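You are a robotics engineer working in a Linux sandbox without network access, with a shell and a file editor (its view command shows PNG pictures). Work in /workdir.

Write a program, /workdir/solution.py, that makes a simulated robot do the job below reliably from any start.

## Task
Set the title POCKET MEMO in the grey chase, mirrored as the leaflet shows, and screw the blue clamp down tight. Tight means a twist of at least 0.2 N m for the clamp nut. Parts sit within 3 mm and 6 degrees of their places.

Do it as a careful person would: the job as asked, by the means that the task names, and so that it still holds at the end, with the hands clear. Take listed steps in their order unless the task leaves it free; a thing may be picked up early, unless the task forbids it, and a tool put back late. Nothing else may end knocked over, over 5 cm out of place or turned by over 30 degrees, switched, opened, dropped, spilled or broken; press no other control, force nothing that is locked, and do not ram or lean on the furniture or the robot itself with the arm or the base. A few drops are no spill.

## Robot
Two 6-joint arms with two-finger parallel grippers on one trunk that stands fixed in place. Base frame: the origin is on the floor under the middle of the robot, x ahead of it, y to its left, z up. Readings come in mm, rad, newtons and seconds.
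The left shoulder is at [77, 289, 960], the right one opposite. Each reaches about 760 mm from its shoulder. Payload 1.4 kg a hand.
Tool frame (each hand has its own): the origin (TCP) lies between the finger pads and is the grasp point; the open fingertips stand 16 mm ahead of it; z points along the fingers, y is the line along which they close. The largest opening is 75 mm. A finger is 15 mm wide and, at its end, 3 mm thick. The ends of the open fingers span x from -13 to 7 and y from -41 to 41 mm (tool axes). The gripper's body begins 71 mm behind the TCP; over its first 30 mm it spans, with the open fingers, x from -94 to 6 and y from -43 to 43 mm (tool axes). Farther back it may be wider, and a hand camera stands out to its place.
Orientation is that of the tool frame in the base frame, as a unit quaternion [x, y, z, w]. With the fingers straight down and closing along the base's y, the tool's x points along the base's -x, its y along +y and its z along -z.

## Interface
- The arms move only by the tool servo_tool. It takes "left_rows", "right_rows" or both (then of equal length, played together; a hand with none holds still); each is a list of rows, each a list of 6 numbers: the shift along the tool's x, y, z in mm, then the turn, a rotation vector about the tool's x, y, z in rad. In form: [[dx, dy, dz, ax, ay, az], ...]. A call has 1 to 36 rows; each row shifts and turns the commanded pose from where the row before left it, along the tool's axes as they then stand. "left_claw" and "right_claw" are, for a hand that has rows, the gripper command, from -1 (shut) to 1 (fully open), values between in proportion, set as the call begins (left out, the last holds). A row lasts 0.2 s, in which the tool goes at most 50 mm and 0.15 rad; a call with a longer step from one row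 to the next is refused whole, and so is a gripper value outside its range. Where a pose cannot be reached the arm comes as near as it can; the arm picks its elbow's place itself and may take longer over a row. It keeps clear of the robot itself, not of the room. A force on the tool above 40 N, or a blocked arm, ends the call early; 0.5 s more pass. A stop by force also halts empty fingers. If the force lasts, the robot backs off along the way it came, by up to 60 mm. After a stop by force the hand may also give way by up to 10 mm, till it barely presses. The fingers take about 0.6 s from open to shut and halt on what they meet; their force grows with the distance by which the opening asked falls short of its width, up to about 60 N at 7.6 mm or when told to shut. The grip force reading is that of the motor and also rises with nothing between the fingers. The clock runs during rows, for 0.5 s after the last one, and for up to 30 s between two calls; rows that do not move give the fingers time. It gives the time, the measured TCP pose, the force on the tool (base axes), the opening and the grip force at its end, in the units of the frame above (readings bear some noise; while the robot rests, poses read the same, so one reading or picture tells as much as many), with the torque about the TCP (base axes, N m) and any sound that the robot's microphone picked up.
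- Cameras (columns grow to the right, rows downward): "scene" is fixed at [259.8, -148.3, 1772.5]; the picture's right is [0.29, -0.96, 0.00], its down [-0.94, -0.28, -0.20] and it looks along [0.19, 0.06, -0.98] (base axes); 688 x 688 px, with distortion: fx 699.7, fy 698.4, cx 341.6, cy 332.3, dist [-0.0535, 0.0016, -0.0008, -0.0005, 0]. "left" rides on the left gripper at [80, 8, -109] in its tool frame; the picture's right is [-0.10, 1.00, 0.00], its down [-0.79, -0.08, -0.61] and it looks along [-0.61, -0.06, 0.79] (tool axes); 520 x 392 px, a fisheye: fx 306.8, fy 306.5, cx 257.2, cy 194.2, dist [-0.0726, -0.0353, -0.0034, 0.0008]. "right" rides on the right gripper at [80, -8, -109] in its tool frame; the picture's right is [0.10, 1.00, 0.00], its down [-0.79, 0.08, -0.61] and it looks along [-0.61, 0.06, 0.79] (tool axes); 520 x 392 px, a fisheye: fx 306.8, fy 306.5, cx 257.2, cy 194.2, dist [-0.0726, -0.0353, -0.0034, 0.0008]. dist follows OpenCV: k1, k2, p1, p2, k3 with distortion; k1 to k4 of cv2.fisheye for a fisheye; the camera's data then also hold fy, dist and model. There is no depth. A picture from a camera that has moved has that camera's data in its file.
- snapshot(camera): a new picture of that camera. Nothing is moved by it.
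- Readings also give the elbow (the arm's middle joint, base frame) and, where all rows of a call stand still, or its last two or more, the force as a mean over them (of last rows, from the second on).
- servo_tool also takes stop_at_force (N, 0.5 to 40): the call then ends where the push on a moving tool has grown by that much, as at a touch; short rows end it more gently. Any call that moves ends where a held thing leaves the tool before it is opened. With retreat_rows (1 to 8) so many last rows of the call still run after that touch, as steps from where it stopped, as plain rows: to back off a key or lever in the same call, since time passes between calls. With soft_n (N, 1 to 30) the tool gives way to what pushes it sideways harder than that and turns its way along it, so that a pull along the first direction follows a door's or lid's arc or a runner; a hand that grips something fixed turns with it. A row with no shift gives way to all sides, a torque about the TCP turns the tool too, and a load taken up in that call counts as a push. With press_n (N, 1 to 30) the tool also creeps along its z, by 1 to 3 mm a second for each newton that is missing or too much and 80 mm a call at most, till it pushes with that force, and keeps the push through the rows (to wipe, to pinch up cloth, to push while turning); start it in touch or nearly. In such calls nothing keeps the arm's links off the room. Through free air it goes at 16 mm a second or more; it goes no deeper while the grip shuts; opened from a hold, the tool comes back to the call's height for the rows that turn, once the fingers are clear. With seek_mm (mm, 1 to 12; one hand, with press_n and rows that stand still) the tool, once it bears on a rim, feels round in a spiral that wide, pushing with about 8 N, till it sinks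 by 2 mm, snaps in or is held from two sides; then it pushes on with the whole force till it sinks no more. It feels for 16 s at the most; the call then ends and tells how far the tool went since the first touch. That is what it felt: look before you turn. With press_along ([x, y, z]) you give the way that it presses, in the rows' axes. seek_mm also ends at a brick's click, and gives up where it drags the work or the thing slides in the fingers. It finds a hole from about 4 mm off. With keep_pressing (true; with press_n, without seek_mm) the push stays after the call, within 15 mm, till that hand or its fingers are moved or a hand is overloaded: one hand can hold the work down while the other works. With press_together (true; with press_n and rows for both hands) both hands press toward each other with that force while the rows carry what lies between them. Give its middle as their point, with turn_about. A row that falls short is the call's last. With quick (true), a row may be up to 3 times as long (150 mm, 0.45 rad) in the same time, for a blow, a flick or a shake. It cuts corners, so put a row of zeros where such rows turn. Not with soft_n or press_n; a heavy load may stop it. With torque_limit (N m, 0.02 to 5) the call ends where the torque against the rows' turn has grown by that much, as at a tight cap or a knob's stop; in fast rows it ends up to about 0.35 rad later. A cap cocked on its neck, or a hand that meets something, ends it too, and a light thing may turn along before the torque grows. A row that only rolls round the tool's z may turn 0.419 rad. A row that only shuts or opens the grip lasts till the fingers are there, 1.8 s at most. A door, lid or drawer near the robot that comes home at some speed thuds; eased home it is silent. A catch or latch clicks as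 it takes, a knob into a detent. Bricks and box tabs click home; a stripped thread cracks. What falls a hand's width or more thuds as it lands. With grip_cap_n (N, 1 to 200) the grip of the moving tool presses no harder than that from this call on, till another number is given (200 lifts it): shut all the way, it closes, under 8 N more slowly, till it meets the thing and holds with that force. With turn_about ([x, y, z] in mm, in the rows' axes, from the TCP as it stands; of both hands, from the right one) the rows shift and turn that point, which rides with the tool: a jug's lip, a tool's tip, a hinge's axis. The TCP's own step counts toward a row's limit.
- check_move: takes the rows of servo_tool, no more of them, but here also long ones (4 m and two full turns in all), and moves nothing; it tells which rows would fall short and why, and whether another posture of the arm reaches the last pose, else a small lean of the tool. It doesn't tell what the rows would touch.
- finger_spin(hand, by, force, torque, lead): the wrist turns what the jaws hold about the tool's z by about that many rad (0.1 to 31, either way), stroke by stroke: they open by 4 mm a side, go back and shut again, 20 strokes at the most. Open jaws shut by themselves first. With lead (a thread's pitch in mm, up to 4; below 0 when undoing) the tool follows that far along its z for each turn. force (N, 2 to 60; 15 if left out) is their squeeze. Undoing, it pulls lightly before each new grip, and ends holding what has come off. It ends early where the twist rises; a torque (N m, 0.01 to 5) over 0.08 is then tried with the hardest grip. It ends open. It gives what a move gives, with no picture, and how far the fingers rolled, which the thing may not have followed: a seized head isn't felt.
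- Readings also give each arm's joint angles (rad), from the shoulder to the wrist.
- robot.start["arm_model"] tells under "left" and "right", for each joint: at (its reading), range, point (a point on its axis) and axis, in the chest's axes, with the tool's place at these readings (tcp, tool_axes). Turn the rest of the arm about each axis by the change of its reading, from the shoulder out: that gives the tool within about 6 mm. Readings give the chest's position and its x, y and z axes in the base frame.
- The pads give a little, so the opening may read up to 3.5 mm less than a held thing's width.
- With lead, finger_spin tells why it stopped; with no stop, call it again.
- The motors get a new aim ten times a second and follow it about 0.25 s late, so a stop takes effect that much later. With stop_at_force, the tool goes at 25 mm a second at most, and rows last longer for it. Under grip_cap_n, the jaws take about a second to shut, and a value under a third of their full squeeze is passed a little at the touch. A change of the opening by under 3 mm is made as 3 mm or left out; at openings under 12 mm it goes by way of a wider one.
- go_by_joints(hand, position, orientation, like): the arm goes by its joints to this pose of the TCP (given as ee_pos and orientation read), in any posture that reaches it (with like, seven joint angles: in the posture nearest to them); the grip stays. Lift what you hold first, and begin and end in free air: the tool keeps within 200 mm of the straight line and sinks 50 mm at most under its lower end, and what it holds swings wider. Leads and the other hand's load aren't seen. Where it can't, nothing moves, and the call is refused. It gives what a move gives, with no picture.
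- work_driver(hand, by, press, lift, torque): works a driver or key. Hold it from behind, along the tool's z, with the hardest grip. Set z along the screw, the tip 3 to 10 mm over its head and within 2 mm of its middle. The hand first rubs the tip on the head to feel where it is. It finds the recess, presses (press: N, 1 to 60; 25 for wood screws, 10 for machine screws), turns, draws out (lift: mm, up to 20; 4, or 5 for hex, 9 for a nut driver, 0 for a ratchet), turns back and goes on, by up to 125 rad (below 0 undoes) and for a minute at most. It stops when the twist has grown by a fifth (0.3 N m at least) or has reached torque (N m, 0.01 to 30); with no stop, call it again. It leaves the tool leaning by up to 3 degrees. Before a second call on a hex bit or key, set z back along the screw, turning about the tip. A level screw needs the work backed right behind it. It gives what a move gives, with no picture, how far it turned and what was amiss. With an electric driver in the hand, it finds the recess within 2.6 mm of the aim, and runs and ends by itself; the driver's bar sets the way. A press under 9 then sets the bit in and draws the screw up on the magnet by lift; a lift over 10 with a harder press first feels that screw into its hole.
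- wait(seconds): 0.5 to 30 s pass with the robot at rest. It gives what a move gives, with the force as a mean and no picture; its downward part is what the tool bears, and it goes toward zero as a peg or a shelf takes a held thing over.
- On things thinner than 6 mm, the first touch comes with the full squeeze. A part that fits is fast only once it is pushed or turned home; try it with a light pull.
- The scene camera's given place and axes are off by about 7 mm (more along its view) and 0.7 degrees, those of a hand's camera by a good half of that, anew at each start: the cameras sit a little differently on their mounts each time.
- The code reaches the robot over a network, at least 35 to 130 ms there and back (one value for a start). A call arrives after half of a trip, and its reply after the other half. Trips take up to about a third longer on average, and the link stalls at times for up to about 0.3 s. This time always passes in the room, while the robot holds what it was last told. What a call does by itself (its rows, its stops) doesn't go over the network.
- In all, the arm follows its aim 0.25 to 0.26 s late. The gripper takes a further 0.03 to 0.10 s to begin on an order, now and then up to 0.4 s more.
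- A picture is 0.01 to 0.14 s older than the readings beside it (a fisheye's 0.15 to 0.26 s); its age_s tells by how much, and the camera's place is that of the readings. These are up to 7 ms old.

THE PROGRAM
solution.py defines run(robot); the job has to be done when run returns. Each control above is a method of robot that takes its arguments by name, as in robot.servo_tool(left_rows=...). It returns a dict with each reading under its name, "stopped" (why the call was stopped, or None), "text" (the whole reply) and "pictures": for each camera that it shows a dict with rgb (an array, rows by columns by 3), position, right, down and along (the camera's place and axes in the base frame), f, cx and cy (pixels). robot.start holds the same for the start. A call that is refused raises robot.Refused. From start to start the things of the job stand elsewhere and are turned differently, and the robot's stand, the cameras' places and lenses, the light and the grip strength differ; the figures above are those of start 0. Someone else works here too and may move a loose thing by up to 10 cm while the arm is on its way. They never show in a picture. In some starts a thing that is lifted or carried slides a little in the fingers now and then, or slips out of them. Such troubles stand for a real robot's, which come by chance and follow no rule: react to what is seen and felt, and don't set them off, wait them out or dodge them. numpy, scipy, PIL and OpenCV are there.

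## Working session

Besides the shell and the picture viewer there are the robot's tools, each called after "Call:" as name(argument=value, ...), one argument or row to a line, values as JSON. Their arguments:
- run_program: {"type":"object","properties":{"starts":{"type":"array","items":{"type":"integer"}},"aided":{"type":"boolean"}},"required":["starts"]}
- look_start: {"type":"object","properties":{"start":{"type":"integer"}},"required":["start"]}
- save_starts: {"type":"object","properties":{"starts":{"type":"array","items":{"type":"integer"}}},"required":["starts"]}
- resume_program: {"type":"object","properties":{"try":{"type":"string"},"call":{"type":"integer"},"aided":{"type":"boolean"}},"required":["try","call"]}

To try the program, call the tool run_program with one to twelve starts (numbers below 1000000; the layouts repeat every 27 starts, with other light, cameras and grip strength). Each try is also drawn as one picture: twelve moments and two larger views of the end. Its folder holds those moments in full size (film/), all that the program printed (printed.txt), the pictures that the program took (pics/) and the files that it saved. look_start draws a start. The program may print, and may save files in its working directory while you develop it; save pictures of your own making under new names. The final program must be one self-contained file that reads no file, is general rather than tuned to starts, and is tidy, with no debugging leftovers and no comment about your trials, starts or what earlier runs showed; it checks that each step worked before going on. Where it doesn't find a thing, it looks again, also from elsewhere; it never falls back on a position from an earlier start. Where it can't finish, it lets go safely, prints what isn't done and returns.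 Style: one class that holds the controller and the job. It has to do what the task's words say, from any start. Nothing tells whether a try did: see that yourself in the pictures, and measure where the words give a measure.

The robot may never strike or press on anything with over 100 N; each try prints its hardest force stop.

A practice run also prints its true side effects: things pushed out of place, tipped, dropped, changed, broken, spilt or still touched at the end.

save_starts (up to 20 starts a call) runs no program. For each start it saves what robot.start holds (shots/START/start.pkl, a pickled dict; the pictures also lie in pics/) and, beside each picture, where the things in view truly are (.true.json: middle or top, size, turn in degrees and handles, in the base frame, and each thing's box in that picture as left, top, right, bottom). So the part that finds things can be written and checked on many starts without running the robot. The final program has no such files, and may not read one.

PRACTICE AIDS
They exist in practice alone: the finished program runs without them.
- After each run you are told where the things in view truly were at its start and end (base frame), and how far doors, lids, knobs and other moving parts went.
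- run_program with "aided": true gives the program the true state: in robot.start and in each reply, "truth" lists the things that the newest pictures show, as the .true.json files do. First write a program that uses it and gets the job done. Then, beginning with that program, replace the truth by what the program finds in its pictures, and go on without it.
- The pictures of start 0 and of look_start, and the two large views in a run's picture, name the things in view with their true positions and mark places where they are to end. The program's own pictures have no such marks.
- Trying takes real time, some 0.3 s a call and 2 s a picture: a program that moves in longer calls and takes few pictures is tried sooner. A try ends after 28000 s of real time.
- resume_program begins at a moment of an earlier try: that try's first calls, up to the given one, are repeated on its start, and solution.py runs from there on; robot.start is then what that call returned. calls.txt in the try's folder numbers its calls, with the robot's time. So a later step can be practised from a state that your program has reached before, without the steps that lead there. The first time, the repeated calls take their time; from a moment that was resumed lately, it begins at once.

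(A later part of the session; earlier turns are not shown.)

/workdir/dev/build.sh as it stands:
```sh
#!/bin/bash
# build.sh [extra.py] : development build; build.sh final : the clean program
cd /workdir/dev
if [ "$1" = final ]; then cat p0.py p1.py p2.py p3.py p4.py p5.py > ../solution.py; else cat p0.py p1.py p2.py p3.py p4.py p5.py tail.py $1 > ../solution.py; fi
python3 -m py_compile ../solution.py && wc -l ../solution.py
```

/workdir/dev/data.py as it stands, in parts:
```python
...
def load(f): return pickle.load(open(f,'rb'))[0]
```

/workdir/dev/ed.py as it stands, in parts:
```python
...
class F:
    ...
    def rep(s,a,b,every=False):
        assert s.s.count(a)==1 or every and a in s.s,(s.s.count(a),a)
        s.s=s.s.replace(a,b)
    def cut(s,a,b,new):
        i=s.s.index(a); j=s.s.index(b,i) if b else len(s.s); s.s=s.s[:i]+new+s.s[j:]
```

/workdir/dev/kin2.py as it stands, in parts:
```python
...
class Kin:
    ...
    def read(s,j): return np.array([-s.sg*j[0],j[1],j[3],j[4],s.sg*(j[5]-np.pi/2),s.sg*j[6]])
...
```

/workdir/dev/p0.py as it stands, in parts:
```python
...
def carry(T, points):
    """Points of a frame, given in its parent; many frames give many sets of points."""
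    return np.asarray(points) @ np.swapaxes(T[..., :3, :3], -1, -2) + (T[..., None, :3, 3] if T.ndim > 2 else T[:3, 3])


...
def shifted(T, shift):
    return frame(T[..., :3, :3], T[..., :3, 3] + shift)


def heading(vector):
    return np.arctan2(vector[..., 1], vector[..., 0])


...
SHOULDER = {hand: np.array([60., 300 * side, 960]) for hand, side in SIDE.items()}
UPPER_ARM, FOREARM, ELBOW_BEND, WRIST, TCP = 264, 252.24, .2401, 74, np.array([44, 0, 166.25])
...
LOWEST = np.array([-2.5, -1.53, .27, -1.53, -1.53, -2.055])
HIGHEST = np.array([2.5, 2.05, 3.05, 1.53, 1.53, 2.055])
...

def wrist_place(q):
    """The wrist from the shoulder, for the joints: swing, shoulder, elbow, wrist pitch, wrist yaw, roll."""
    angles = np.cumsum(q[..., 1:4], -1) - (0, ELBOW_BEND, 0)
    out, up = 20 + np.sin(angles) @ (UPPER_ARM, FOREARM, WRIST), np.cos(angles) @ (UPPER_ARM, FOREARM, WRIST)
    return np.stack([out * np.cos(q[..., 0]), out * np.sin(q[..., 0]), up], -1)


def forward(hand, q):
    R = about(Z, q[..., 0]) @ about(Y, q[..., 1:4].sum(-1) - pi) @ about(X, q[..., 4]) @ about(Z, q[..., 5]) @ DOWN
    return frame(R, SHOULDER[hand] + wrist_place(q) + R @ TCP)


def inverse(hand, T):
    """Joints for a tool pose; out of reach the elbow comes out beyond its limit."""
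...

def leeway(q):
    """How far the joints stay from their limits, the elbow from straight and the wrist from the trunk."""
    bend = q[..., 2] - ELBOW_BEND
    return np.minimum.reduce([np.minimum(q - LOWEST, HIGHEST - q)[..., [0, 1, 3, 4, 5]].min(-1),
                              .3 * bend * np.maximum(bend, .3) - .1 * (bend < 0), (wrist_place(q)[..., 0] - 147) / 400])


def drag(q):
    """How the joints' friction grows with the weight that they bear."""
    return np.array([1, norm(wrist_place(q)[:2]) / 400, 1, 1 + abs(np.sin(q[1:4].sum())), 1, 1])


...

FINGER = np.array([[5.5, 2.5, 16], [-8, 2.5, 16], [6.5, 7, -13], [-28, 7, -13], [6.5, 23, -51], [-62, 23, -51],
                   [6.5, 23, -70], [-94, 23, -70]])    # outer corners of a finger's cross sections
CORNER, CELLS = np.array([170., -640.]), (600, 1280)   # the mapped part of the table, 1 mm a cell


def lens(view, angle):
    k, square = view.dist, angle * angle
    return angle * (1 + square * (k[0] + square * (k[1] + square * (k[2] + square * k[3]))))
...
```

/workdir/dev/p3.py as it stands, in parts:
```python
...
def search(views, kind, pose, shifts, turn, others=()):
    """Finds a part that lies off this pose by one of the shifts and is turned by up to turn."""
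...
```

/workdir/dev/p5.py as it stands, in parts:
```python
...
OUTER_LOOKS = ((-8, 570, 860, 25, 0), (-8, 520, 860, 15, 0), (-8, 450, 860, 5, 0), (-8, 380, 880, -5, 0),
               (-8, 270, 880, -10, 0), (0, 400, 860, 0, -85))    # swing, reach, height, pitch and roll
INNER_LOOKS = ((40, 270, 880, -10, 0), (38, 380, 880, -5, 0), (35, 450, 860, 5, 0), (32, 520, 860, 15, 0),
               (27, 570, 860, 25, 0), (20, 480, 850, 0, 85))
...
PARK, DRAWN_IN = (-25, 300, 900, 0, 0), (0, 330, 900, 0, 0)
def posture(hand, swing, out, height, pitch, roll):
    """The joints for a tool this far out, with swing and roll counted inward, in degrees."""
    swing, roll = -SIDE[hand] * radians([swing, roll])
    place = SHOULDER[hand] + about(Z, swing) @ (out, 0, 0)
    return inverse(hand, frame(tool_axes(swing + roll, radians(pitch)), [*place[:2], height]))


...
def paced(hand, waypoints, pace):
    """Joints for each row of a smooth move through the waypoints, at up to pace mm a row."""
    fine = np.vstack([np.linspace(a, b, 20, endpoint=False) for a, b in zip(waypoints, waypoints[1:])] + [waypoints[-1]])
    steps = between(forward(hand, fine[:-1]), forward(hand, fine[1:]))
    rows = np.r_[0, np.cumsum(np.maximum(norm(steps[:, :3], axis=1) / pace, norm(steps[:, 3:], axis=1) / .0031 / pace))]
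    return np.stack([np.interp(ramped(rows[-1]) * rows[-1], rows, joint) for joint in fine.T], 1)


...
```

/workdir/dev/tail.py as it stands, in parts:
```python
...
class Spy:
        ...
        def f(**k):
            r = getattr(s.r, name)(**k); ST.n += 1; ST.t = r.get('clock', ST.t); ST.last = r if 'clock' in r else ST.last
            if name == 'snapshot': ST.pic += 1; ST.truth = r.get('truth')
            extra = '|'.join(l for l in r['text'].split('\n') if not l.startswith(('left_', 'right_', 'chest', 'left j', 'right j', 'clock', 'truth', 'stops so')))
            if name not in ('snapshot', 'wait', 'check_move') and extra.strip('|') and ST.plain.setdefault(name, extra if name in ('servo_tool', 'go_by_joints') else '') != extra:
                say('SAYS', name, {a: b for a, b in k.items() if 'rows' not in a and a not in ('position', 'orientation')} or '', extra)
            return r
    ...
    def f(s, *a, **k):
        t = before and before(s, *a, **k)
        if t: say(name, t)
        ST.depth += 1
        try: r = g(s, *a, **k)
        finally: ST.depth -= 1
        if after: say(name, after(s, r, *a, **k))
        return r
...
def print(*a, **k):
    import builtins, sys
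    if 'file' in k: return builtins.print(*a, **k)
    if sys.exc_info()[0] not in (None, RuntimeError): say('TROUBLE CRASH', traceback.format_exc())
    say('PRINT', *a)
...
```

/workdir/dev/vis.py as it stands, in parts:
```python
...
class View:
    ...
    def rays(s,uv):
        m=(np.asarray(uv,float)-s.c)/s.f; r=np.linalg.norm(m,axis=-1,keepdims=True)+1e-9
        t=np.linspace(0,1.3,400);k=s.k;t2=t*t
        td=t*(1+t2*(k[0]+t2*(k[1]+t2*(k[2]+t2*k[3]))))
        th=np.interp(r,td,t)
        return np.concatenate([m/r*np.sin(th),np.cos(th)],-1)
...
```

```bash
cd /workdir/dev; ./build.sh >/dev/null; cat > a.py <<'E'
import pickle,re,sys,numpy as np
sys.path.insert(0,'/workdir')
exec(open('p0.py').read())
np.set_printoptions(precision=0,suppress=True,linewidth=200)
R=pickle.load(open('/workdir/runs/030_start19/rays.pkl','rb'))
D=[]
for P,r in R:
    m=re.search(r"\(row (\d+): the arm would meet the robot's body; short by ([\d.]+)",r)
    if not m: 
        if 'every' in r: D.append((P[-1],0))
        continue
    i=int(m[1])-1
    if i==0: continue
    T=shifted(P[i],float(m[2])*X)
    D.append((T,1))
pickle.dump(D,open('bound.pkl','wb'))
rows=[]
for T,h in D:
    q=inverse('left',T)
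    w=SHOULDER['left']+wrist_place(q)
    rows.append((T[1,3],h,T[:3,3],np.degrees(heading(-T[:3,0])),np.degrees(np.arcsin(T[2,0])),w,carry(T,[90,0,-109]),carry(T,[-94,0,-85])))
rows.sort(key=lambda r:r[0])
for r in rows[::2]: print(r[1],r[2],'yaw %.0f p %.0f'%r[3:5],'w',r[5],'cam',r[6],'tail',r[7])
E
python3 a.py
```

```text
1 [ 227. -115.  799.] yaw -91 p -43 w [228. -35. 951.] cam [228.  25. 818.] tail [ 227. -127.  925.]
1 [ 210. -112.  852.] yaw -66 p -39 w [ 181.  -48. 1009.] cam [154.  15. 880.] tail [ 218. -130.  977.]
1 [ 231. -111.  832.] yaw -136 p 0 w [ 199. -142.  998.] cam [296. -49. 941.] tail [ 163. -176.  917.]
1 [ 215. -106.  842.] yaw -129 p -9 w [ 205. -119. 1013.] cam [283. -24. 934.] tail [ 165. -167.  941.]
1 [241. -77. 817.] yaw -112 p 0 w [ 224. -118.  983.] cam [275.   6. 926.] tail [ 205. -164.  902.]
1 [207. -76. 800.] yaw -36 p 0 w [ 243. -102.  966.] cam [134. -23. 909.] tail [ 283. -131.  885.]
1 [221. -66. 817.] yaw -89 p 0 w [ 222. -110.  983.] cam [220.  24. 926.] tail [ 222. -160.  902.]
1 [206. -58. 863.] yaw -119 p 0 w [ 185.  -97. 1029.] cam [249.  21. 972.] tail [ 161. -141.  948.]
1 [205. -52. 848.] yaw -60 p 0 w [ 227.  -91. 1014.] cam [160.  26. 957.] tail [ 252. -134.  933.]
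1 [207. -52. 856.] yaw -141 p 0 w [ 173.  -79. 1023.] cam [277.   4. 965.] tail [ 134. -111.  941.]
1 [228. -48. 767.] yaw -80 p 0 w [236. -92. 933.] cam [212.  40. 876.] tail [ 245. -141.  852.]
1 [314. -45. 775.] yaw -14 p -33 w [261. -33. 938.] cam [183. -14. 817.] tail [345. -53. 898.]
0 [128. -43. 879.] yaw 26 p 0 w [ 167.  -23. 1045.] cam [ 47. -82. 988.] tail [212.  -1. 964.]
1 [176. -39. 863.] yaw 5 p 6 w [ 237.  -33. 1024.] cam [ 99. -46. 981.] tail [278. -29. 937.]
1 [211. -35. 831.] yaw -57 p 0 w [235. -72. 998.] cam [162.  40. 940.] tail [ 263. -113.  916.]
1 [241. -31. 820.] yaw -145 p 0 w [205. -57. 986.] cam [314.  21. 929.] tail [164. -86. 905.]
1 [203. -29. 819.] yaw 43 p 38 w [303.  64. 924.] cam [200. -32. 960.] tail [295.  57. 829.]
1 [196. -28. 774.] yaw 27 p 0 w [235.  -8. 940.] cam [116. -69. 883.] tail [280.  14. 859.]
1 [283. -22. 831.] yaw -41 p -42 w [224.  29. 985.] cam [178.  70. 853.] tail [293. -31. 957.]
1 [221. -20. 830.] yaw -42 p -33 w [181.  16. 993.] cam [121.  71. 872.] tail [245. -42. 952.]
1 [189. -17. 876.] yaw -98 p -30 w [ 195.   29. 1042.] cam [206. 115. 925.] tail [184. -55. 997.]
1 [265. -12. 806.] yaw -123 p 0 w [241. -49. 972.] cam [314.  64. 915.] tail [214. -90. 891.]
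1 [228.  -0. 796.] yaw -89 p -40 w [227.  73. 952.] cam [226. 139. 822.] tail [228. -18. 922.]
1 [296.  13. 766.] yaw -13 p -18 w [287.  15. 937.] cam [180.  39. 842.] tail [358.  -1. 875.]
1 [211.  15. 770.] yaw -43 p 0 w [243. -15. 936.] cam [145.  76. 879.] tail [280. -49. 855.]
1 [189.  23. 791.] yaw -17 p 0 w [231.  10. 958.] cam [103.  50. 900.] tail [279.  -5. 876.]
1 [215.  28. 833.] yaw -91 p 0 w [ 214.  -16. 1000.] cam [216. 118. 942.] tail [213. -66. 918.]
1 [200.  32. 828.] yaw -35 p 0 w [236.   7. 994.] cam [126.  83. 937.] tail [277. -22. 913.]
1 [217.  41. 833.] yaw -94 p 0 w [ 214.   -3. 1000.] cam [223. 131. 942.] tail [211. -53. 918.]
1 [229.  41. 821.] yaw -144 p -9 w [214.  30. 992.] cam [314. 103. 915.] tail [164.  -6. 919.]
1 [205.  42. 847.] yaw -62 p 0 w [ 226.    3. 1014.] cam [162. 121. 956.] tail [250. -41. 932.]
1 [181.  46. 793.] yaw -9 p -1 w [222.  40. 960.] cam [ 90.  60. 901.] tail [272.  32. 880.]
1 [234.  48. 782.] yaw -68 p -28 w [220.  84. 950.] cam [186. 169. 837.] tail [250.   8. 901.]
1 [207.  53. 845.] yaw 49 p -20 w [ 197.   41. 1016.] cam [128. -40. 916.] tail [246.  98. 957.]
1 [210.  58. 830.] yaw -56 p 0 w [235.  22. 997.] cam [159. 133. 939.] tail [263. -19. 915.]
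1 [208.  70. 803.] yaw -40 p 0 w [242.  42. 969.] cam [139. 127. 912.] tail [280.   9. 888.]
1 [242.  70. 793.] yaw -100 p 0 w [234.  27. 959.] cam [257. 159. 902.] tail [226. -22. 878.]
1 [207.  76. 852.] yaw -68 p 0 w [ 224.   35. 1018.] cam [173. 159. 961.] tail [243. -11. 937.]
1 [248.  79. 799.] yaw -103 p 9 w [233.  12. 957.] cam [264. 150. 920.] tail [225. -24. 869.]
1 [188.  86. 859.] yaw -26 p 0 w [ 228.   67. 1025.] cam [107. 125. 968.] tail [273.  46. 944.]
1 [217.  94. 830.] yaw -84 p 0 w [222.  51. 996.] cam [207. 184. 939.] tail [227.   1. 915.]
1 [216.  96. 799.] yaw 52 p 0 w [243. 130. 966.] cam [160.  25. 908.] tail [274. 169. 884.]
1 [198. 100. 875.] yaw -51 p 3 w [ 231.   58. 1038.] cam [146. 165. 989.] tail [260.  23. 954.]
1 [180. 109. 874.] yaw -152 p 33 w [ 66.  50. 989.] cam [ 193.  116. 1015.] tail [ 69.  51. 893.]
1 [176. 113. 860.] yaw -10 p -31 w [ 128.  122. 1025.] cam [ 45. 137. 906.] tail [212. 107. 981.]
1 [188. 121. 859.] yaw -26 p 0 w [ 228.  101. 1025.] cam [107. 160. 968.] tail [273.  80. 944.]
1 [247. 123. 820.] yaw -100 p 26 w [227.  13. 950.] cam [253. 156. 957.] tail [225.   4. 855.]
1 [210. 126. 842.] yaw -75 p 0 w [ 221.   84. 1008.] cam [187. 213. 951.] tail [234.  35. 927.]
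1 [227. 129. 803.] yaw -80 p 0 w [235.  86. 969.] cam [212. 218. 912.] tail [243.  36. 888.]
1 [209. 133. 859.] yaw -108 p 0 w [ 196.   91. 1025.] cam [237. 219. 968.] tail [180.  44. 944.]
1 [255. 140. 814.] yaw -145 p 0 w [219. 115. 980.] cam [329. 191. 923.] tail [178.  86. 899.]
1 [185. 144. 806.] yaw -14 p 0 w [228. 133. 972.] cam [ 98. 166. 915.] tail [276. 121. 891.]
1 [192. 147. 808.] yaw 3 p -21 w [175. 146. 980.] cam [ 70. 141. 879.] tail [250. 150. 921.]
1 [222. 151. 778.] yaw -63 p 0 w [242. 111. 944.] cam [182. 231. 887.] tail [264.  67. 863.]
1 [189. 157. 858.] yaw -29 p 0 w [ 228.  136. 1024.] cam [110. 200. 967.] tail [272. 112. 943.]
1 [175. 159. 854.] yaw 5 p 0 w [ 219.  162. 1020.] cam [ 85. 151. 963.] tail [269. 166. 939.]
0 [128. 162. 877.] yaw 21 p 0 w [ 169.  177. 1043.] cam [ 44. 129. 986.] tail [216. 195. 962.]
1 [187. 162. 787.] yaw 17 p 0 w [229. 175. 953.] cam [101. 135. 896.] tail [277. 190. 872.]
1 [182. 162. 779.] yaw -10 p 0 w [225. 155. 945.] cam [ 93. 178. 888.] tail [275. 146. 864.]
1 [221. 167. 810.] yaw 67 p 0 w [238. 208. 977.] cam [186.  84. 919.] tail [257. 254. 895.]
1 [174. 170. 799.] yaw -2 p 22 w [278. 167. 937.] cam [132. 171. 934.] tail [293. 167. 842.]
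1 [226. 180. 768.] yaw -72 p 0 w [240. 138. 935.] cam [198. 265. 877.] tail [255.  90. 853.]
1 [206. 181. 863.] yaw -82 p 0 w [ 212.  137. 1029.] cam [194. 270. 972.] tail [219.  88. 948.]
1 [231. 184. 776.] yaw -92 p 0 w [229. 140. 942.] cam [234. 274. 885.] tail [228.  90. 861.]
1 [199. 188. 873.] yaw -130 p -7 w [ 183.  170. 1043.] cam [265. 266. 970.] tail [145. 125. 968.]
1 [177. 190. 787.] yaw 7 p 0 w [221. 195. 954.] cam [ 88. 180. 896.] tail [270. 201. 872.]
1 [231. 197. 822.] yaw -106 p 0 w [219. 155. 988.] cam [256. 284. 931.] tail [205. 107. 907.]
1 [190. 201. 805.] yaw -19 p 0 w [232. 187. 971.] cam [105. 230. 914.] tail [279. 171. 890.]
1 [265. 202. 789.] yaw -112 p 28 w [221.  93. 915.] cam [275. 227. 928.] tail [219.  88. 819.]
1 [252. 204. 836.] yaw -56 p -45 w [204. 275. 985.] cam [174. 321. 850.] tail [256. 198. 962.]
1 [222. 206. 794.] yaw 64 p 0 w [241. 246. 960.] cam [183. 125. 903.] tail [263. 291. 879.]
1 [184. 208. 844.] yaw -11 p 29 w [302. 186. 967.] cam [159. 213. 983.] tail [305. 185. 872.]
1 [184. 210. 775.] yaw -11 p 0 w [227. 201. 941.] cam [ 96. 228. 884.] tail [276. 191. 860.]
1 [199. 214. 875.] yaw 64 p -24 w [ 187.  190. 1045.] cam [144. 100. 939.] tail [221. 260. 991.]
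1 [169. 221. 873.] yaw 2 p 20 w [ 267.  223. 1014.] cam [ 122.  219. 1006.] tail [286. 224. 921.]
1 [178. 222. 833.] yaw 9 p 1 w [224. 230. 999.] cam [ 91. 208. 943.] tail [272. 238. 917.]
1 [158. 223. 878.] yaw 30 p 0 w [ 196.  246. 1044.] cam [ 80. 178. 987.] tail [239. 271. 963.]
1 [201. 226. 870.] yaw 45 p 24 w [ 277.  302. 1004.] cam [ 174.  199. 1006.] tail [286. 311. 909.]
1 [200. 228. 801.] yaw -18 p 0 w [242. 214. 968.] cam [114. 255. 910.] tail [289. 199. 886.]
1 [206. 231. 859.] yaw -79 p 0 w [ 215.  188. 1025.] cam [188. 319. 968.] tail [225. 139. 944.]
1 [214. 235. 818.] yaw -20 p 0 w [255. 220. 984.] cam [130. 267. 927.] tail [302. 203. 903.]
1 [183. 236. 862.] yaw 17 p 0 w [ 225.  249. 1028.] cam [ 97. 210. 971.] tail [273. 263. 947.]
1 [203. 238. 839.] yaw 3 p 0 w [ 247.  241. 1006.] cam [113. 233. 948.] tail [297. 244. 924.]
1 [202. 244. 795.] yaw -21 p 0 w [243. 228. 961.] cam [118. 276. 904.] tail [290. 210. 880.]
1 [217. 246. 826.] yaw -26 p 0 w [256. 226. 992.] cam [136. 286. 935.] tail [301. 204. 911.]
1 [208. 252. 863.] yaw -95 p 0 w [ 204.  208. 1029.] cam [216. 342. 972.] tail [199. 159. 948.]
1 [198. 258. 821.] yaw 31 p 0 w [236. 280. 987.] cam [121. 212. 930.] tail [279. 305. 906.]
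1 [207. 259. 862.] yaw -94 p -24 w [ 209.  285. 1032.] cam [215. 385. 926.] tail [204. 207. 978.]
1 [207. 261. 863.] yaw -94 p 0 w [ 204.  217. 1030.] cam [213. 351. 972.] tail [201. 167. 948.]
1 [230. 264. 774.] yaw -99 p -33 w [238. 316. 938.] cam [250. 397. 817.] tail [225. 231. 897.]
1 [206. 268. 861.] yaw -64 p 0 w [ 226.  229. 1027.] cam [166. 349. 970.] tail [248. 184. 946.]
1 [250. 273. 799.] yaw -106 p 0 w [238. 231. 965.] cam [275. 359. 908.] tail [224. 183. 884.]
1 [214. 274. 835.] yaw -76 p 0 w [ 224.  232. 1001.] cam [193. 362. 944.] tail [236. 183. 920.]
1 [201. 281. 861.] yaw 51 p 0 w [ 229.  315. 1027.] cam [144. 211. 970.] tail [261. 353. 946.]
1 [227. 291. 832.] yaw -8 p 0 w [271. 285. 999.] cam [138. 304. 941.] tail [320. 277. 917.]
1 [220. 293. 815.] yaw 73 p 0 w [233. 335. 981.] cam [193. 207. 924.] tail [248. 382. 900.]
1 [206. 294. 863.] yaw -88 p 0 w [ 208.  250. 1030.] cam [203. 384. 972.] tail [210. 200. 948.]
1 [220. 300. 810.] yaw 68 p 0 w [236. 341. 976.] cam [187. 216. 919.] tail [255. 388. 895.]
1 [228. 304. 765.] yaw 86 p 0 w [231. 348. 931.] cam [222. 214. 874.] tail [234. 397. 850.]
1 [208. 306. 859.] yaw -77 p -34 w [ 196.  360. 1022.] cam [178. 438. 899.] tail [215. 276. 982.]
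1 [227. 310. 793.] yaw -74 p 0 w [239. 268. 960.] cam [203. 397. 902.] tail [252. 220. 878.]
1 [198. 312. 846.] yaw -41 p 0 w [ 231.  283. 1012.] cam [130. 370. 955.] tail [269. 251. 931.]
1 [205. 313. 851.] yaw -61 p 0 w [ 227.  274. 1017.] cam [161. 391. 960.] tail [251. 231. 936.]
1 [241. 315. 805.] yaw 100 p 0 w [234. 359. 972.] cam [256. 227. 914.] tail [225. 408. 890.]
1 [213. 318. 834.] yaw 70 p 0 w [ 228.  360. 1000.] cam [182. 234. 943.] tail [246. 407. 919.]
1 [219. 319. 841.] yaw 30 p 0 w [ 257.  341. 1007.] cam [141. 274. 950.] tail [300. 366. 926.]
1 [264. 323. 866.] yaw 19 p -20 w [ 248.  318. 1038.] cam [148. 283. 937.] tail [319. 342. 979.]
1 [224. 324. 807.] yaw 83 p 0 w [229. 368. 973.] cam [213. 235. 916.] tail [235. 418. 892.]
1 [182. 330. 817.] yaw -10 p 13 w [262. 316. 968.] cam [120. 341. 943.] tail [291. 311. 878.]
1 [225. 334. 852.] yaw 11 p 0 w [ 268.  342. 1018.] cam [137. 317. 961.] tail [317. 352. 937.]
1 [204. 336. 873.] yaw 79 p 29 w [228. 452. 998.] cam [ 199.  310. 1012.] tail [229. 457. 903.]
1 [180. 343. 813.] yaw -10 p 0 w [223. 336. 979.] cam [ 91. 359. 922.] tail [273. 328. 898.]
1 [229. 344. 819.] yaw 101 p 0 w [220. 387. 986.] cam [247. 256. 928.] tail [210. 436. 904.]
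1 [211. 347. 844.] yaw 87 p 0 w [ 213.  391. 1010.] cam [206. 257. 953.] tail [216. 441. 929.]
1 [180. 348. 844.] yaw -12 p 0 w [ 223.  338. 1010.] cam [ 92. 367. 953.] tail [272. 328. 929.]
1 [227. 350. 828.] yaw 109 p 0 w [212. 392. 995.] cam [257. 266. 937.] tail [196. 439. 913.]
1 [217. 359. 847.] yaw 125 p 0 w [ 192.  395. 1014.] cam [269. 285. 956.] tail [163. 436. 932.]
1 [247. 360. 834.] yaw 24 p -31 w [ 203.  341. 1000.] cam [125. 306. 882.] tail [281. 375. 956.]
1 [218. 367. 823.] yaw 78 p 0 w [227. 410. 989.] cam [199. 279. 932.] tail [238. 459. 908.]
1 [184. 369. 833.] yaw -16 p 0 w [226. 357. 999.] cam [ 97. 394. 942.] tail [274. 343. 918.]
1 [257. 371. 862.] yaw 7 p -43 w [ 176.  360. 1013.] cam [118. 353. 880.] tail [267. 372. 988.]
1 [229. 371. 814.] yaw 97 p 0 w [223. 415. 981.] cam [241. 282. 923.] tail [217. 465. 899.]
1 [207. 372. 861.] yaw 85 p 0 w [ 211.  415. 1028.] cam [199. 282. 970.] tail [216. 465. 946.]
1 [234. 375. 795.] yaw 97 p 24 w [220. 483. 929.] cam [239. 339. 932.] tail [219. 495. 834.]
1 [211. 377. 801.] yaw -43 p 0 w [243. 347. 968.] cam [145. 439. 910.] tail [279. 313. 886.]
```

```bash
cd /workdir/dev; cat > a.py <<'E'
import pickle,re,sys,numpy as np
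exec(open('p0.py').read())
from scipy.optimize import least_squares
np.set_printoptions(precision=0,suppress=True,linewidth=200)
D=[d for d in pickle.load(open('bound.pkl','rb')) if d[1]]
T=np.array([d[0] for d in D]);print(len(T))
def pts(p):
    # spheres in tool frame: centre, radius
    return p
def hand(): 
    P=[]
    for z in (16,-13,-51,-70):
        flat,thick=[np.interp(-z,-FINGER[::2,2],c) for c in FINGER[::2].T[:2]];flare=np.interp(-z,-FINGER[1::2,2],FINGER[1::2,0])
        P+=[(x,s*(37.5+thick),z) for x in (flat,flare) for s in (1,-1)]
    P+=[(x,y,z) for x in (-94,6) for y in (-43,43) for z in (-71,-101,-130)]
    P+=[(x,y,z) for x in (64,97) for y in (-24,24) for z in (-92,-126)]
    return np.array(P,float)
H=hand();W=carry(T,H)
def res(p):
    a,b,m=p
    d=np.stack([W[...,0]-a,W[...,2]-b],-1)
    dist=norm(np.maximum(d,0),axis=-1)+np.minimum(d.max(-1),0)
    return dist.min(1)-m
r=least_squares(res,[150,830,20],loss='cauchy',f_scale=3);print(r.x,np.percentile(r.fun,[5,25,50,75,95]))
for t,e in sorted(zip(T,r.fun),key=lambda x:x[1])[::4]: print('%.0f'%e,t[:3,3],'yaw %.0f p %.0f'%(np.degrees(heading(-t[:3,0])),np.degrees(np.arcsin(t[2,0]))))
E
python3 a.py
```

```text
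245
[157. 856.   9.] [-6. -1.  0.  3. 19.]
-25 [237. 360. 769.] yaw -59 p -31
-11 [221. -20. 830.] yaw -42 p -33
-7 [303.  17. 773.] yaw -21 p -28
-6 [282.  -5. 782.] yaw -8 p -17
-4 [192. 344. 876.] yaw -90 p 0
-4 [174. 170. 799.] yaw -2 p 22
-4 [199. 188. 873.] yaw -130 p -7
-3 [296.  13. 766.] yaw -13 p -18
-3 [320. 206. 796.] yaw 14 p -40
-2 [204. 236. 872.] yaw -106 p -22
-2 [177. 190. 787.] yaw 7 p 0
-2 [219.  38. 808.] yaw -60 p -1
-2 [179. -77. 846.] yaw -4 p -28
-2 [208.  70. 803.] yaw -40 p 0
-2 [202.  45. 874.] yaw -123 p 0
-1 [201. -36. 810.] yaw 25 p -8
-1 [214. 205. 795.] yaw 48 p 0
-1 [247. 360. 834.] yaw 24 p -31
-1 [189.  23. 791.] yaw -17 p 0
-1 [211. 377. 801.] yaw -43 p 0
-1 [203. 223. 854.] yaw -48 p 29
-1 [269. 374. 786.] yaw 126 p 0
-1 [176. -39. 863.] yaw 5 p 6
-1 [274. 181. 782.] yaw -134 p 0
-1 [210. 126. 842.] yaw -75 p 0
-1 [226. 252. 796.] yaw -79 p 0
-0 [184. 369. 833.] yaw -16 p 0
-0 [217. 359. 847.] yaw 125 p 0
-0 [206. 231. 859.] yaw -79 p 0
-0 [223. 165. 776.] yaw -64 p 0
0 [189. -44. 833.] yaw -22 p 0
0 [207. 259. 862.] yaw -94 p -24
0 [227. 129. 803.] yaw -80 p 0
0 [224. 225. 806.] yaw 65 p 0
1 [192. 227. 832.] yaw 26 p 0
1 [205. 113. 860.] yaw -44 p -41
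1 [230. 287. 775.] yaw 85 p -26
1 [225. 278. 833.] yaw -88 p 32
1 [223. 324. 791.] yaw -73 p 15
1 [229. 371. 814.] yaw 97 p 0
1 [210. -15. 837.] yaw -64 p 0
1 [228. 371. 774.] yaw -79 p 0
2 [229. 130. 786.] yaw -91 p -9
2 [206. 268. 861.] yaw -64 p 0
2 [208. 306. 859.] yaw -77 p -34
3 [242.  70. 793.] yaw -100 p 0
3 [272. 198. 796.] yaw -132 p 0
4 [235. 228. 803.] yaw -95 p 0
4 [208. -49. 857.] yaw -121 p 0
4 [215. -65. 837.] yaw -85 p -13
4 [211. -35. 831.] yaw -57 p 0
5 [213.  28. 824.] yaw -60 p 0
6 [217. 262. 828.] yaw -84 p 7
7 [216. 291. 820.] yaw -61 p 0
7 [218. 367. 823.] yaw 78 p 0
8 [231. 197. 822.] yaw -106 p 0
10 [227. 350. 828.] yaw 109 p 0
12 [234.  58. 826.] yaw -116 p 0
20 [206. 377. 855.] yaw 23 p 0
25 [217. 246. 826.] yaw -26 p 0
35 [212. 221. 862.] yaw -9 p -4
54 [264. 323. 866.] yaw 19 p -20
```

View /workdir/start0/pics/000_scene.png

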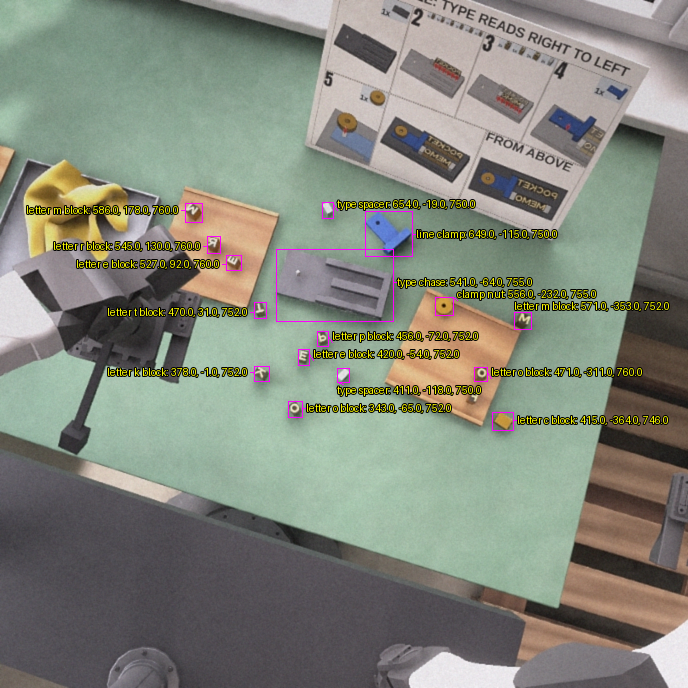

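```bash
cd /workdir/dev; cat > a.py <<'E'
import pickle,re,sys,numpy as np
exec(open('p0.py').read())
from scipy.optimize import least_squares
np.set_printoptions(precision=0,suppress=True,linewidth=200)
D=[d for d in pickle.load(open('bound.pkl','rb')) if d[1]]
T=np.array([d[0] for d in D]);print(len(T))
H=np.vstack([(FINGER+37.5*Y)*(1,s,1) for s in (1,-1)])
H=np.array([(x,s*y,z) for s in (1,-1) for x,y,z in ((5,40,16),(6,44,-13),(6,60,-51),(6,60,-70),(-28,44,-13),(-62,60,-51),(-94,60,-70))],float)
W=carry(T,H)
def box(W,a,b):
    d=np.stack([W[...,0]-a,W[...,2]-b],-1)
    return norm(np.maximum(d,0),axis=-1)+np.minimum(d.max(-1),0)
def res(p,which=False):
    a,b,m,cx,cz,r,pr=p
    C=carry(T,np.array([[cx,0,cz]]))[:,0]
    t=np.stack([box(W,a,b).min(1)-m,box(C,a,b)-r,norm(C[:,:2]-(60,300),axis=1)-pr],1)
    return t.argmin(1) if which else t.min(1)
r=least_squares(res,[157,856,9,85,-109,30,80],loss='cauchy',f_scale=3);print(r.x,np.percentile(r.fun,[1,5,25,50,75,95,99]))
w=res(r.x,True)
for t,e,k in sorted(zip(T,r.fun,w),key=lambda x:x[1]):
  if k or abs(e)>6: print(k,'%.0f'%e,t[:3,3],'yaw %.0f p %.0f'%(np.degrees(heading(-t[:3,0])),np.degrees(np.arcsin(t[2,0]))))
E
python3 a.py; cat tplan.py
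```

```text
245
[ 131.  849.   36.  108. -131.   26.   58.] [-15.  -6.  -1.  -0.   1.   5.  12.]
0 -23 [158. 223. 878.] yaw 30 p 0
2 -17 [247. 360. 834.] yaw 24 p -31
0 -15 [180. 109. 874.] yaw -152 p 33
0 -15 [189. -17. 876.] yaw -98 p -30
2 -13 [202. 244. 795.] yaw -21 p 0
0 -13 [186. 333. 767.] yaw 34 p 31
0 -12 [167. 124. 877.] yaw 12 p 13
0 -12 [192. 344. 876.] yaw -90 p 0
2 -9 [216. 301. 798.] yaw 5 p 0
2 -7 [218. 314. 801.] yaw 7 p 0
0 -7 [169. 221. 873.] yaw 2 p 20
0 -6 [199.  41. 870.] yaw -134 p 17
0 -6 [234. 375. 795.] yaw 97 p 24
2 -5 [190. 378. 874.] yaw 17 p 0
2 -4 [200. 228. 801.] yaw -18 p 0
1 -4 [257. 217. 830.] yaw 0 p -36
2 -2 [223. 312. 866.] yaw 6 p 0
2 -2 [208. 322. 831.] yaw -9 p 0
1 -1 [303.  17. 773.] yaw -21 p -28
1 -1 [303.  63. 777.] yaw -28 p -39
1 -1 [316. 115. 802.] yaw 2 p -32
1 -1 [314. -45. 775.] yaw -14 p -33
2 -0 [257. 371. 862.] yaw 7 p -43
1 0 [302.  95. 781.] yaw -16 p -24
2 0 [206. 377. 855.] yaw 23 p 0
1 1 [296.  13. 766.] yaw -13 p -18
1 1 [320. 206. 796.] yaw 14 p -40
2 1 [206. 233. 845.] yaw -36 p 0
1 1 [283. -22. 831.] yaw -41 p -42
1 1 [282.  -5. 782.] yaw -8 p -17
2 1 [214. 235. 818.] yaw -20 p 0
1 2 [252. 204. 836.] yaw -56 p -45
2 2 [225. 334. 852.] yaw 11 p 0
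2 2 [227. 291. 832.] yaw -8 p 0
2 3 [217. 246. 826.] yaw -26 p 0
0 7 [265. -12. 806.] yaw -123 p 0
2 12 [212. 221. 862.] yaw -9 p -4
2 12 [264. 323. 866.] yaw 19 p -20
2 16 [219. 319. 841.] yaw 30 p 0
2 18 [203. 238. 839.] yaw 3 p 0
"""plans the whole job on surveyed layouts, with perfect execution"""
from rv import *
import time
class Dry(Typesetter):
    def __init__(s,things,ground,arms):
        s.things,s.ground,s.arms,s.chase,s.surveys,s.todo,s.out=things,ground,arms,things[0],1,list(seats()),[]
        ground.chase=s.chase
        for a in arms: a.held=None
    def pick(s,g,t): a=g.arm;a.held,a.carried,a.grip,a.width=t,g.carried,g,g.width;s.out.append('%s%s%s'%(t.kind[:2],g.arm.hand[0],'%.0f'%g.cost if hasattr(g,'cost') else '!'))
    def put(s,a,tool): a.held.pose=rested(a.held.kind,levelled(tool@a.carried),[TABLE]);a.held=None
    def carry_chase(s,g,w):
        s.chase.pose=w.tools[-1]@g.carried;s.out.append('CHASE%s(soft %.1f lift %d)'%(g.arm.hand[0],softness(g.arm,solve(g.arm,w.tools[0])),w.lift))
    def find_nick(s,t): t.nick=1;return True
    def identify(s,t): t.kind=next(k for k in 'POCKETM' if sum(x.kind==k for x in s.things)<STOCK[k]);s.out.append('id')
    def go(s):
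        s.site_chase()
        for kind,seat in s.todo:
            t=s.fetch(kind);t.seat=seat;t.pose=s.chase.pose@seat;s.setter.held=None
def layouts():
    out={}
    for f in sorted(glob.glob('/workdir/runs/0*/log.pkl')):
        n=int(f.split('start')[1].split('/')[0])%27
        if int(f[14:17])>=16:
            L=pickle.load(open(f,'rb'));S=[l for l in L if l[0]=='survey']
            if S: out[n]=S[0][3],Record(**{k:np.float32(x) if getattr(x,'dtype',0)==np.float16 else x for k,x in vars(S[0][4]).items()}),S[0][5]
    for f in sorted(glob.glob('/workdir/runs/0*/ov.pkl')):
        n=int(f.split('start')[1].split('/')[0])%27
        if n not in out:
            V,T,tr,_=pickle.load(open(f,'rb'));s=Dry.__new__(Dry);s.things,s.chase,s.phantoms=[],None,[];s.find_all(V,[])
            out[n]=s.things,s.ground,[Record(hand=a.hand,errors=a.errors) for a in {v.arm.hand:v.arm for v in V}.values()]
    pickle.dump(out,open('plans.pkl','wb'))
if __name__=='__main__':
    if 'new' in sys.argv: layouts()
    for n,l in sorted(pickle.load(open('plans.pkl','rb')).items()):
        if any(a.isdigit() for a in sys.argv) and str(n) not in sys.argv: continue
        d=Dry(*l);t=time.time()
        try: d.go()
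        except RuntimeError as e: d.out.append('FAIL '+str(e))
        print(n,len(d.things),'%.0fs'%(time.time()-t),' '.join(d.out),flush=True)
```

```bash
cd /workdir/dev; cat > a.py <<'E'
import pickle,re,sys,numpy as np
exec(open('p0.py').read())
from scipy.optimize import least_squares
np.set_printoptions(precision=0,suppress=True,linewidth=200)
D=[d for d in pickle.load(open('bound.pkl','rb')) if d[1]]
T=np.array([d[0] for d in D]);print(len(T))
H=np.array([(x,s*y,z) for s in (1,-1) for x,y,z in ((5,40,16),(6,44,-13),(6,60,-51),(6,60,-70),(-28,44,-13),(-62,60,-51),(-94,60,-70))],float)
W=carry(T,H)
def box(W,a,b):
    d=np.stack([W[...,0]-a,W[...,2]-b],-1)
    return norm(np.maximum(d,0),axis=-1)+np.minimum(d.max(-1),0)
def res(p,which=False):
    a,b,cx,cz,r,pr,px=p
    C=carry(T,np.array([[cx,0,cz]]))[:,0]
    t=np.stack([box(W,a,b).min(1)-10,box(C,a,b)-r,norm(C[:,:2]-(px,300),axis=1)-pr],1)
    return t.argmin(1) if which else t.min(1)
for s in ([157,856,85,-109,30,80,60],[157,856,100,-125,10,60,60]):
  r=least_squares(res,s,loss='cauchy',f_scale=3);print(r.x,np.percentile(r.fun,[1,5,25,50,75,95,99]),r.cost)
w=res(r.x,True)
for t,e,k in sorted(zip(T,r.fun,w),key=lambda x:x[1]):
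  if k or abs(e)>6: print(k,'%.0f'%e,t[:3,3],'yaw %.0f p %.0f'%(np.degrees(heading(-t[:3,0])),np.degrees(np.arcsin(t[2,0]))),carry(t,[80,0,-109]))
E
python3 a.py
```

```text
245
[ 156.  862.  103. -124.    7.   59.   64.] [-13.  -5.  -1.  -0.   2.   6.  12.] 591.8126354139307
[ 156.  862.  103. -125.    8.   59.   64.] [-13.  -5.  -1.  -0.   2.   6.  12.] 591.8103517740316
2 -15 [247. 360. 834.] yaw 24 p -31 [133. 310. 887.]
2 -13 [202. 244. 795.] yaw -21 p 0 [127. 273. 904.]
0 -13 [186. 333. 767.] yaw 34 p 31 [175. 326. 901.]
0 -12 [189. -17. 876.] yaw -98 p -30 [205. 106. 930.]
0 -12 [192. 344. 876.] yaw -90 p 0 [193. 424. 985.]
0 -10 [158. 223. 878.] yaw 30 p 0 [ 89. 183. 987.]
0 -9 [167. 124. 877.] yaw 12 p 13 [ 115.  113. 1002.]
2 -9 [216. 301. 798.] yaw 5 p 0 [136. 294. 907.]
0 -8 [169. 221. 873.] yaw 2 p 20 [ 131.  219. 1003.]
2 -7 [218. 314. 801.] yaw 7 p 0 [139. 305. 910.]
2 -5 [190. 378. 874.] yaw 17 p 0 [114. 354. 983.]
1 -4 [237. 360. 769.] yaw -59 p -31 [173. 467. 821.]
2 -3 [200. 228. 801.] yaw -18 p 0 [124. 252. 910.]
2 -3 [208. 322. 831.] yaw -9 p 0 [129. 334. 940.]
2 -2 [223. 312. 866.] yaw 6 p 0 [144. 303. 975.]
2 -1 [198. 254. 775.] yaw -32 p 6 [140. 291. 891.]
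1 -0 [316. 115. 802.] yaw 2 p -32 [190. 111. 853.]
1 -0 [252. 204. 836.] yaw -56 p -45 [178. 315. 857.]
1 -0 [303.  17. 773.] yaw -21 p -28 [189.  60. 832.]
1 -0 [283. -22. 831.] yaw -41 p -42 [184.  65. 859.]
1 -0 [303.  63. 777.] yaw -28 p -39 [188. 124. 812.]
1 -0 [296.  13. 766.] yaw -13 p -18 [189.  37. 845.]
1 -0 [302.  95. 781.] yaw -16 p -24 [189. 128. 848.]
2 0 [206. 233. 845.] yaw -36 p 0 [141. 280. 954.]
1 0 [257. 217. 830.] yaw 0 p -36 [128. 216. 871.]
1 0 [282.  -5. 782.] yaw -8 p -17 [174.  11. 862.]
1 1 [314. -45. 775.] yaw -14 p -33 [191. -16. 822.]
2 1 [206. 377. 855.] yaw 23 p 0 [132. 346. 964.]
2 2 [257. 371. 862.] yaw 7 p -43 [125. 354. 887.]
2 2 [214. 235. 818.] yaw -20 p 0 [139. 263. 927.]
2 2 [217. 246. 826.] yaw -26 p 0 [145. 282. 935.]
1 2 [320. 206. 796.] yaw 14 p -40 [192. 175. 828.]
2 2 [227. 291. 832.] yaw -8 p 0 [148. 303. 941.]
2 2 [225. 334. 852.] yaw 11 p 0 [146. 319. 961.]
0 7 [217.  94. 830.] yaw -84 p 0 [208. 174. 939.]
0 7 [227. 350. 828.] yaw 109 p 0 [253. 275. 937.]
0 7 [230. -58. 836.] yaw -116 p 7 [259.   2. 953.]
0 8 [225. 150. 835.] yaw -134 p 0 [281. 207. 944.]
0 8 [229.  41. 821.] yaw -144 p -9 [306.  98. 916.]
0 10 [228. 188. 833.] yaw -121 p 0 [269. 257. 942.]
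0 11 [ 231. -111.  832.] yaw -136 p 0 [289. -55. 941.]
2 12 [212. 221. 862.] yaw -9 p -4 [125. 236. 965.]
2 12 [264. 323. 866.] yaw 19 p -20 [157. 286. 941.]
2 14 [219. 319. 841.] yaw 30 p 0 [150. 279. 950.]
2 17 [203. 238. 839.] yaw 3 p 0 [123. 234. 948.]
```

```bash
cd /workdir/dev; cat ed.py d; cat > a.py <<'E'
from ed import F
with F('p0.py') as f:
    f.rep('''FINGER = np.array([[5.5, 2.5, 16], [-8, 2.5, 16], [6.5, 7, -13], [-28, 7, -13], [6.5, 23, -51], [-62, 23, -51],
                   [6.5, 23, -70], [-94, 23, -70]])    # outer corners of a finger's cross sections
''','')
    f.rep('''

def wrist_place(q):''','''FINGER = np.array([[5.5, 2.5, 16], [-8, 2.5, 16], [6.5, 7, -13], [-28, 7, -13], [6.5, 23, -51], [-62, 23, -51],
                   [6.5, 23, -70], [-94, 23, -70]])     # outer corners of a finger's cross sections
HULL = np.vstack([FINGER + 37.5 * Y, (FINGER + 37.5 * Y) * (1, -1, 1), [103, 0, -124], [80, 0, -107]])    # camera last
PLATE, POST = np.array([96, -98]), 95    # from a shoulder: front and top of the plate under it, and its own radius


def wrist_place(q):''')
    f.cut('def leeway(q):','def drag(q):','''def clearance(q):
    """How far the hand stays from the robot's body."""
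    points = carry(forward('left', q), HULL) - SHOULDER['left']
    beyond = points[..., ::2] - PLATE
    plate = norm(np.maximum(beyond, 0), axis=-1) + np.minimum(beyond.max(-1), 0)
    return np.minimum(plate.min(-1) - 10, norm(points[..., -1, :2], axis=-1) - POST)


def leeway(q):
    """How far the joints stay from their limits, the elbow from straight and the hand from the body."""
    bend = q[..., 2] - ELBOW_BEND
    return np.minimum.reduce([np.minimum(q - LOWEST, HIGHEST - q)[..., [0, 1, 3, 4, 5]].min(-1),
                              .3 * bend * np.maximum(bend, .3) - .1 * (bend < 0), (clearance(q) - 6) / 150])


''')
E
python3 a.py; ./build.sh; cat > a.py <<'E'
from rv import *
for k in (0,1,.5,1.5):
    change=np.array([5, -22, 0, 0, 8])*k
    Q=np.array([posture('left',*(l+change)) for l in OUTER_LOOKS+INNER_LOOKS])
    print(k,clearance(Q),[round(clearance(paced('left',Q[[i,(i+1)%12]],10)).min()) for i in range(12)])
print(clearance(posture('left',*PARK)))
for sw in range(-30,80,15): print(sw,[round(clearance(np.where([1,0,0,0,0,1],[radians(-sw),0,0,0,0,r],posture('left',*DRAWN_IN)))) for r in (-2,-1,0,1,2)])
E
python3 a.py; ./d 029 15 | grep -n "OFF\|TROUBLE\|SAYS\|====" | cut -c1-220
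```

```text
"""tiny editor: with F('p5.py') as f: f.rep(a,b); f.cut(a,b,new)"""
class F:
    def __init__(s,n): s.n='/workdir/dev/'+n; s.s=open(s.n).read()
    def __enter__(s): return s
    def __exit__(s,e,*a):
        if e is None: open(s.n,'w').write(s.s)
    def rep(s,a,b,every=False):
        assert s.s.count(a)==1 or every and a in s.s,(s.s.count(a),a)
        s.s=s.s.replace(a,b)
    def cut(s,a,b,new):
        i=s.s.index(a); j=s.s.index(b,i) if b else len(s.s); s.s=s.s[:i]+new+s.s[j:]
#!/bin/bash
# d run start [from-pic [to-pic]] : dev log without survey lists and tracebacks
f=$(ls -d /workdir/runs/$1*_start$2)/dev.txt
awk -v a=${3:-0} -v b=${4:-9999} '/^ *[0-9]+ p[0-9]+/{n=substr($2,2)+0; if(n>=a&&n<=b) print}' $f | grep -v Traceback | sed -E 's/(find_all).*( call [0-9]+)/\1\2/; s/^ +//; s/ +/ /g; s/T:(letter|type|line|clamp) /T:/' | cut -c1-${W:-170}
2057 ../solution.py
0 [320.94 292.68 252.65 214.63 114.8  238.05  68.91 163.42 202.05 240.55 279.82 268.39] [293, 253, 215, 115, 115, 69, 71, 166, 203, 242, 268, 270]
1 [303.27 275.18 235.72 193.48  93.57 216.38  32.61 120.44 175.97 217.7  255.63 219.01] [275, 236, 193, 94, 94, 33, 35, 123, 179, 219, 219, 220]
0.5 [311.74 283.61 243.91 203.84 103.99 227.17  50.38 141.67 191.67 228.59 267.17 243.29] [284, 244, 204, 104, 104, 50, 53, 145, 193, 230, 243, 245]
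1.5 [295.55 267.43 228.12 183.55  83.55 205.75  15.69  99.82 153.14 207.84 245.14 195.74] [267, 228, 184, 84, 84, 16, 18, 102, 156, 209, 196, 197]
125.00000000000009
-30 [175, 157, 155, 177, 177]
-15 [211, 193, 155, 202, 206]
0 [219, 209, 155, 209, 219]
15 [206, 202, 155, 193, 211]
30 [177, 177, 155, 157, 175]
45 [138, 128, 97, 104, 106]
60 [102, 65, 29, 35, 27]
75 [27, 12, 12, 12, 12]
15:123 p028 fill P ======== call 78
47:189 p038 confirm P OFF [-0.8 1.1 0.1|0.0 0.0 0.0]
48:189 p038 fill O ======== call 125
84:270 p050 confirm O OFF [-0.8 0.1 0.2|0.0 0.0 0.0]
85:270 p050 fill C ======== call 182
117:331 p060 confirm C OFF [-1.6 1.1 0.2|0.0 0.0 0.0]
118:331 p060 fill K ======== call 228
153:408 p071 confirm K OFF [-1.7 -0.8 0.1|0.0 0.0 0.0]
154:408 p071 fill E ======== call 282
186:471 p081 confirm E OFF [-1.5 -0.2 0.1|0.0 0.0 0.0]
187:471 p081 fill T ======== call 330
191:485 p083 TROUBLE no T is in sight lastfit 0.46/77
195:566 p110 fill T ======== call 412
219:647 p119 TROUBLE the hand doesn't get to the block lastfit 0.29/75
223:726 p146 fill T ======== call 523
345:1102 p205 SAYS servo_tool {'right_claw': 1.0} stopped in row 24 (right hand): the arm was blocked (arm near the robot's body); the commanded pose is now the measured one
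346:1103 p205 TROUBLE stopped in row 24 (right hand): the arm was blocked (arm near the robot's body); the commanded pose is now the measured one lastfit 0.72/76
350:1185 p232 fill T ======== call 852
395:1356 p254 TROUBLE no T is in sight lastfit 0.53/75
399:1437 p281 fill T ======== call 1024
518:1822 p339 TROUBLE the T doesn't come to hand lastfit 0.59/75
522:1902 p366 fill T ======== call 1347
655:2304 p431 TROUBLE the T doesn't come to hand lastfit 0.69/76
659:2382 p458 fill T ======== call 1699
690:2489 p473 TROUBLE no T is in sight lastfit 0.57/75
694:2570 p500 fill T ======== call 1835
742:2742 p523 TROUBLE no T is in sight lastfit 0.54/75
746:2821 p550 fill T ======== call 2006
882:3252 p616 TROUBLE the T doesn't come to hand lastfit 0.73/76
```

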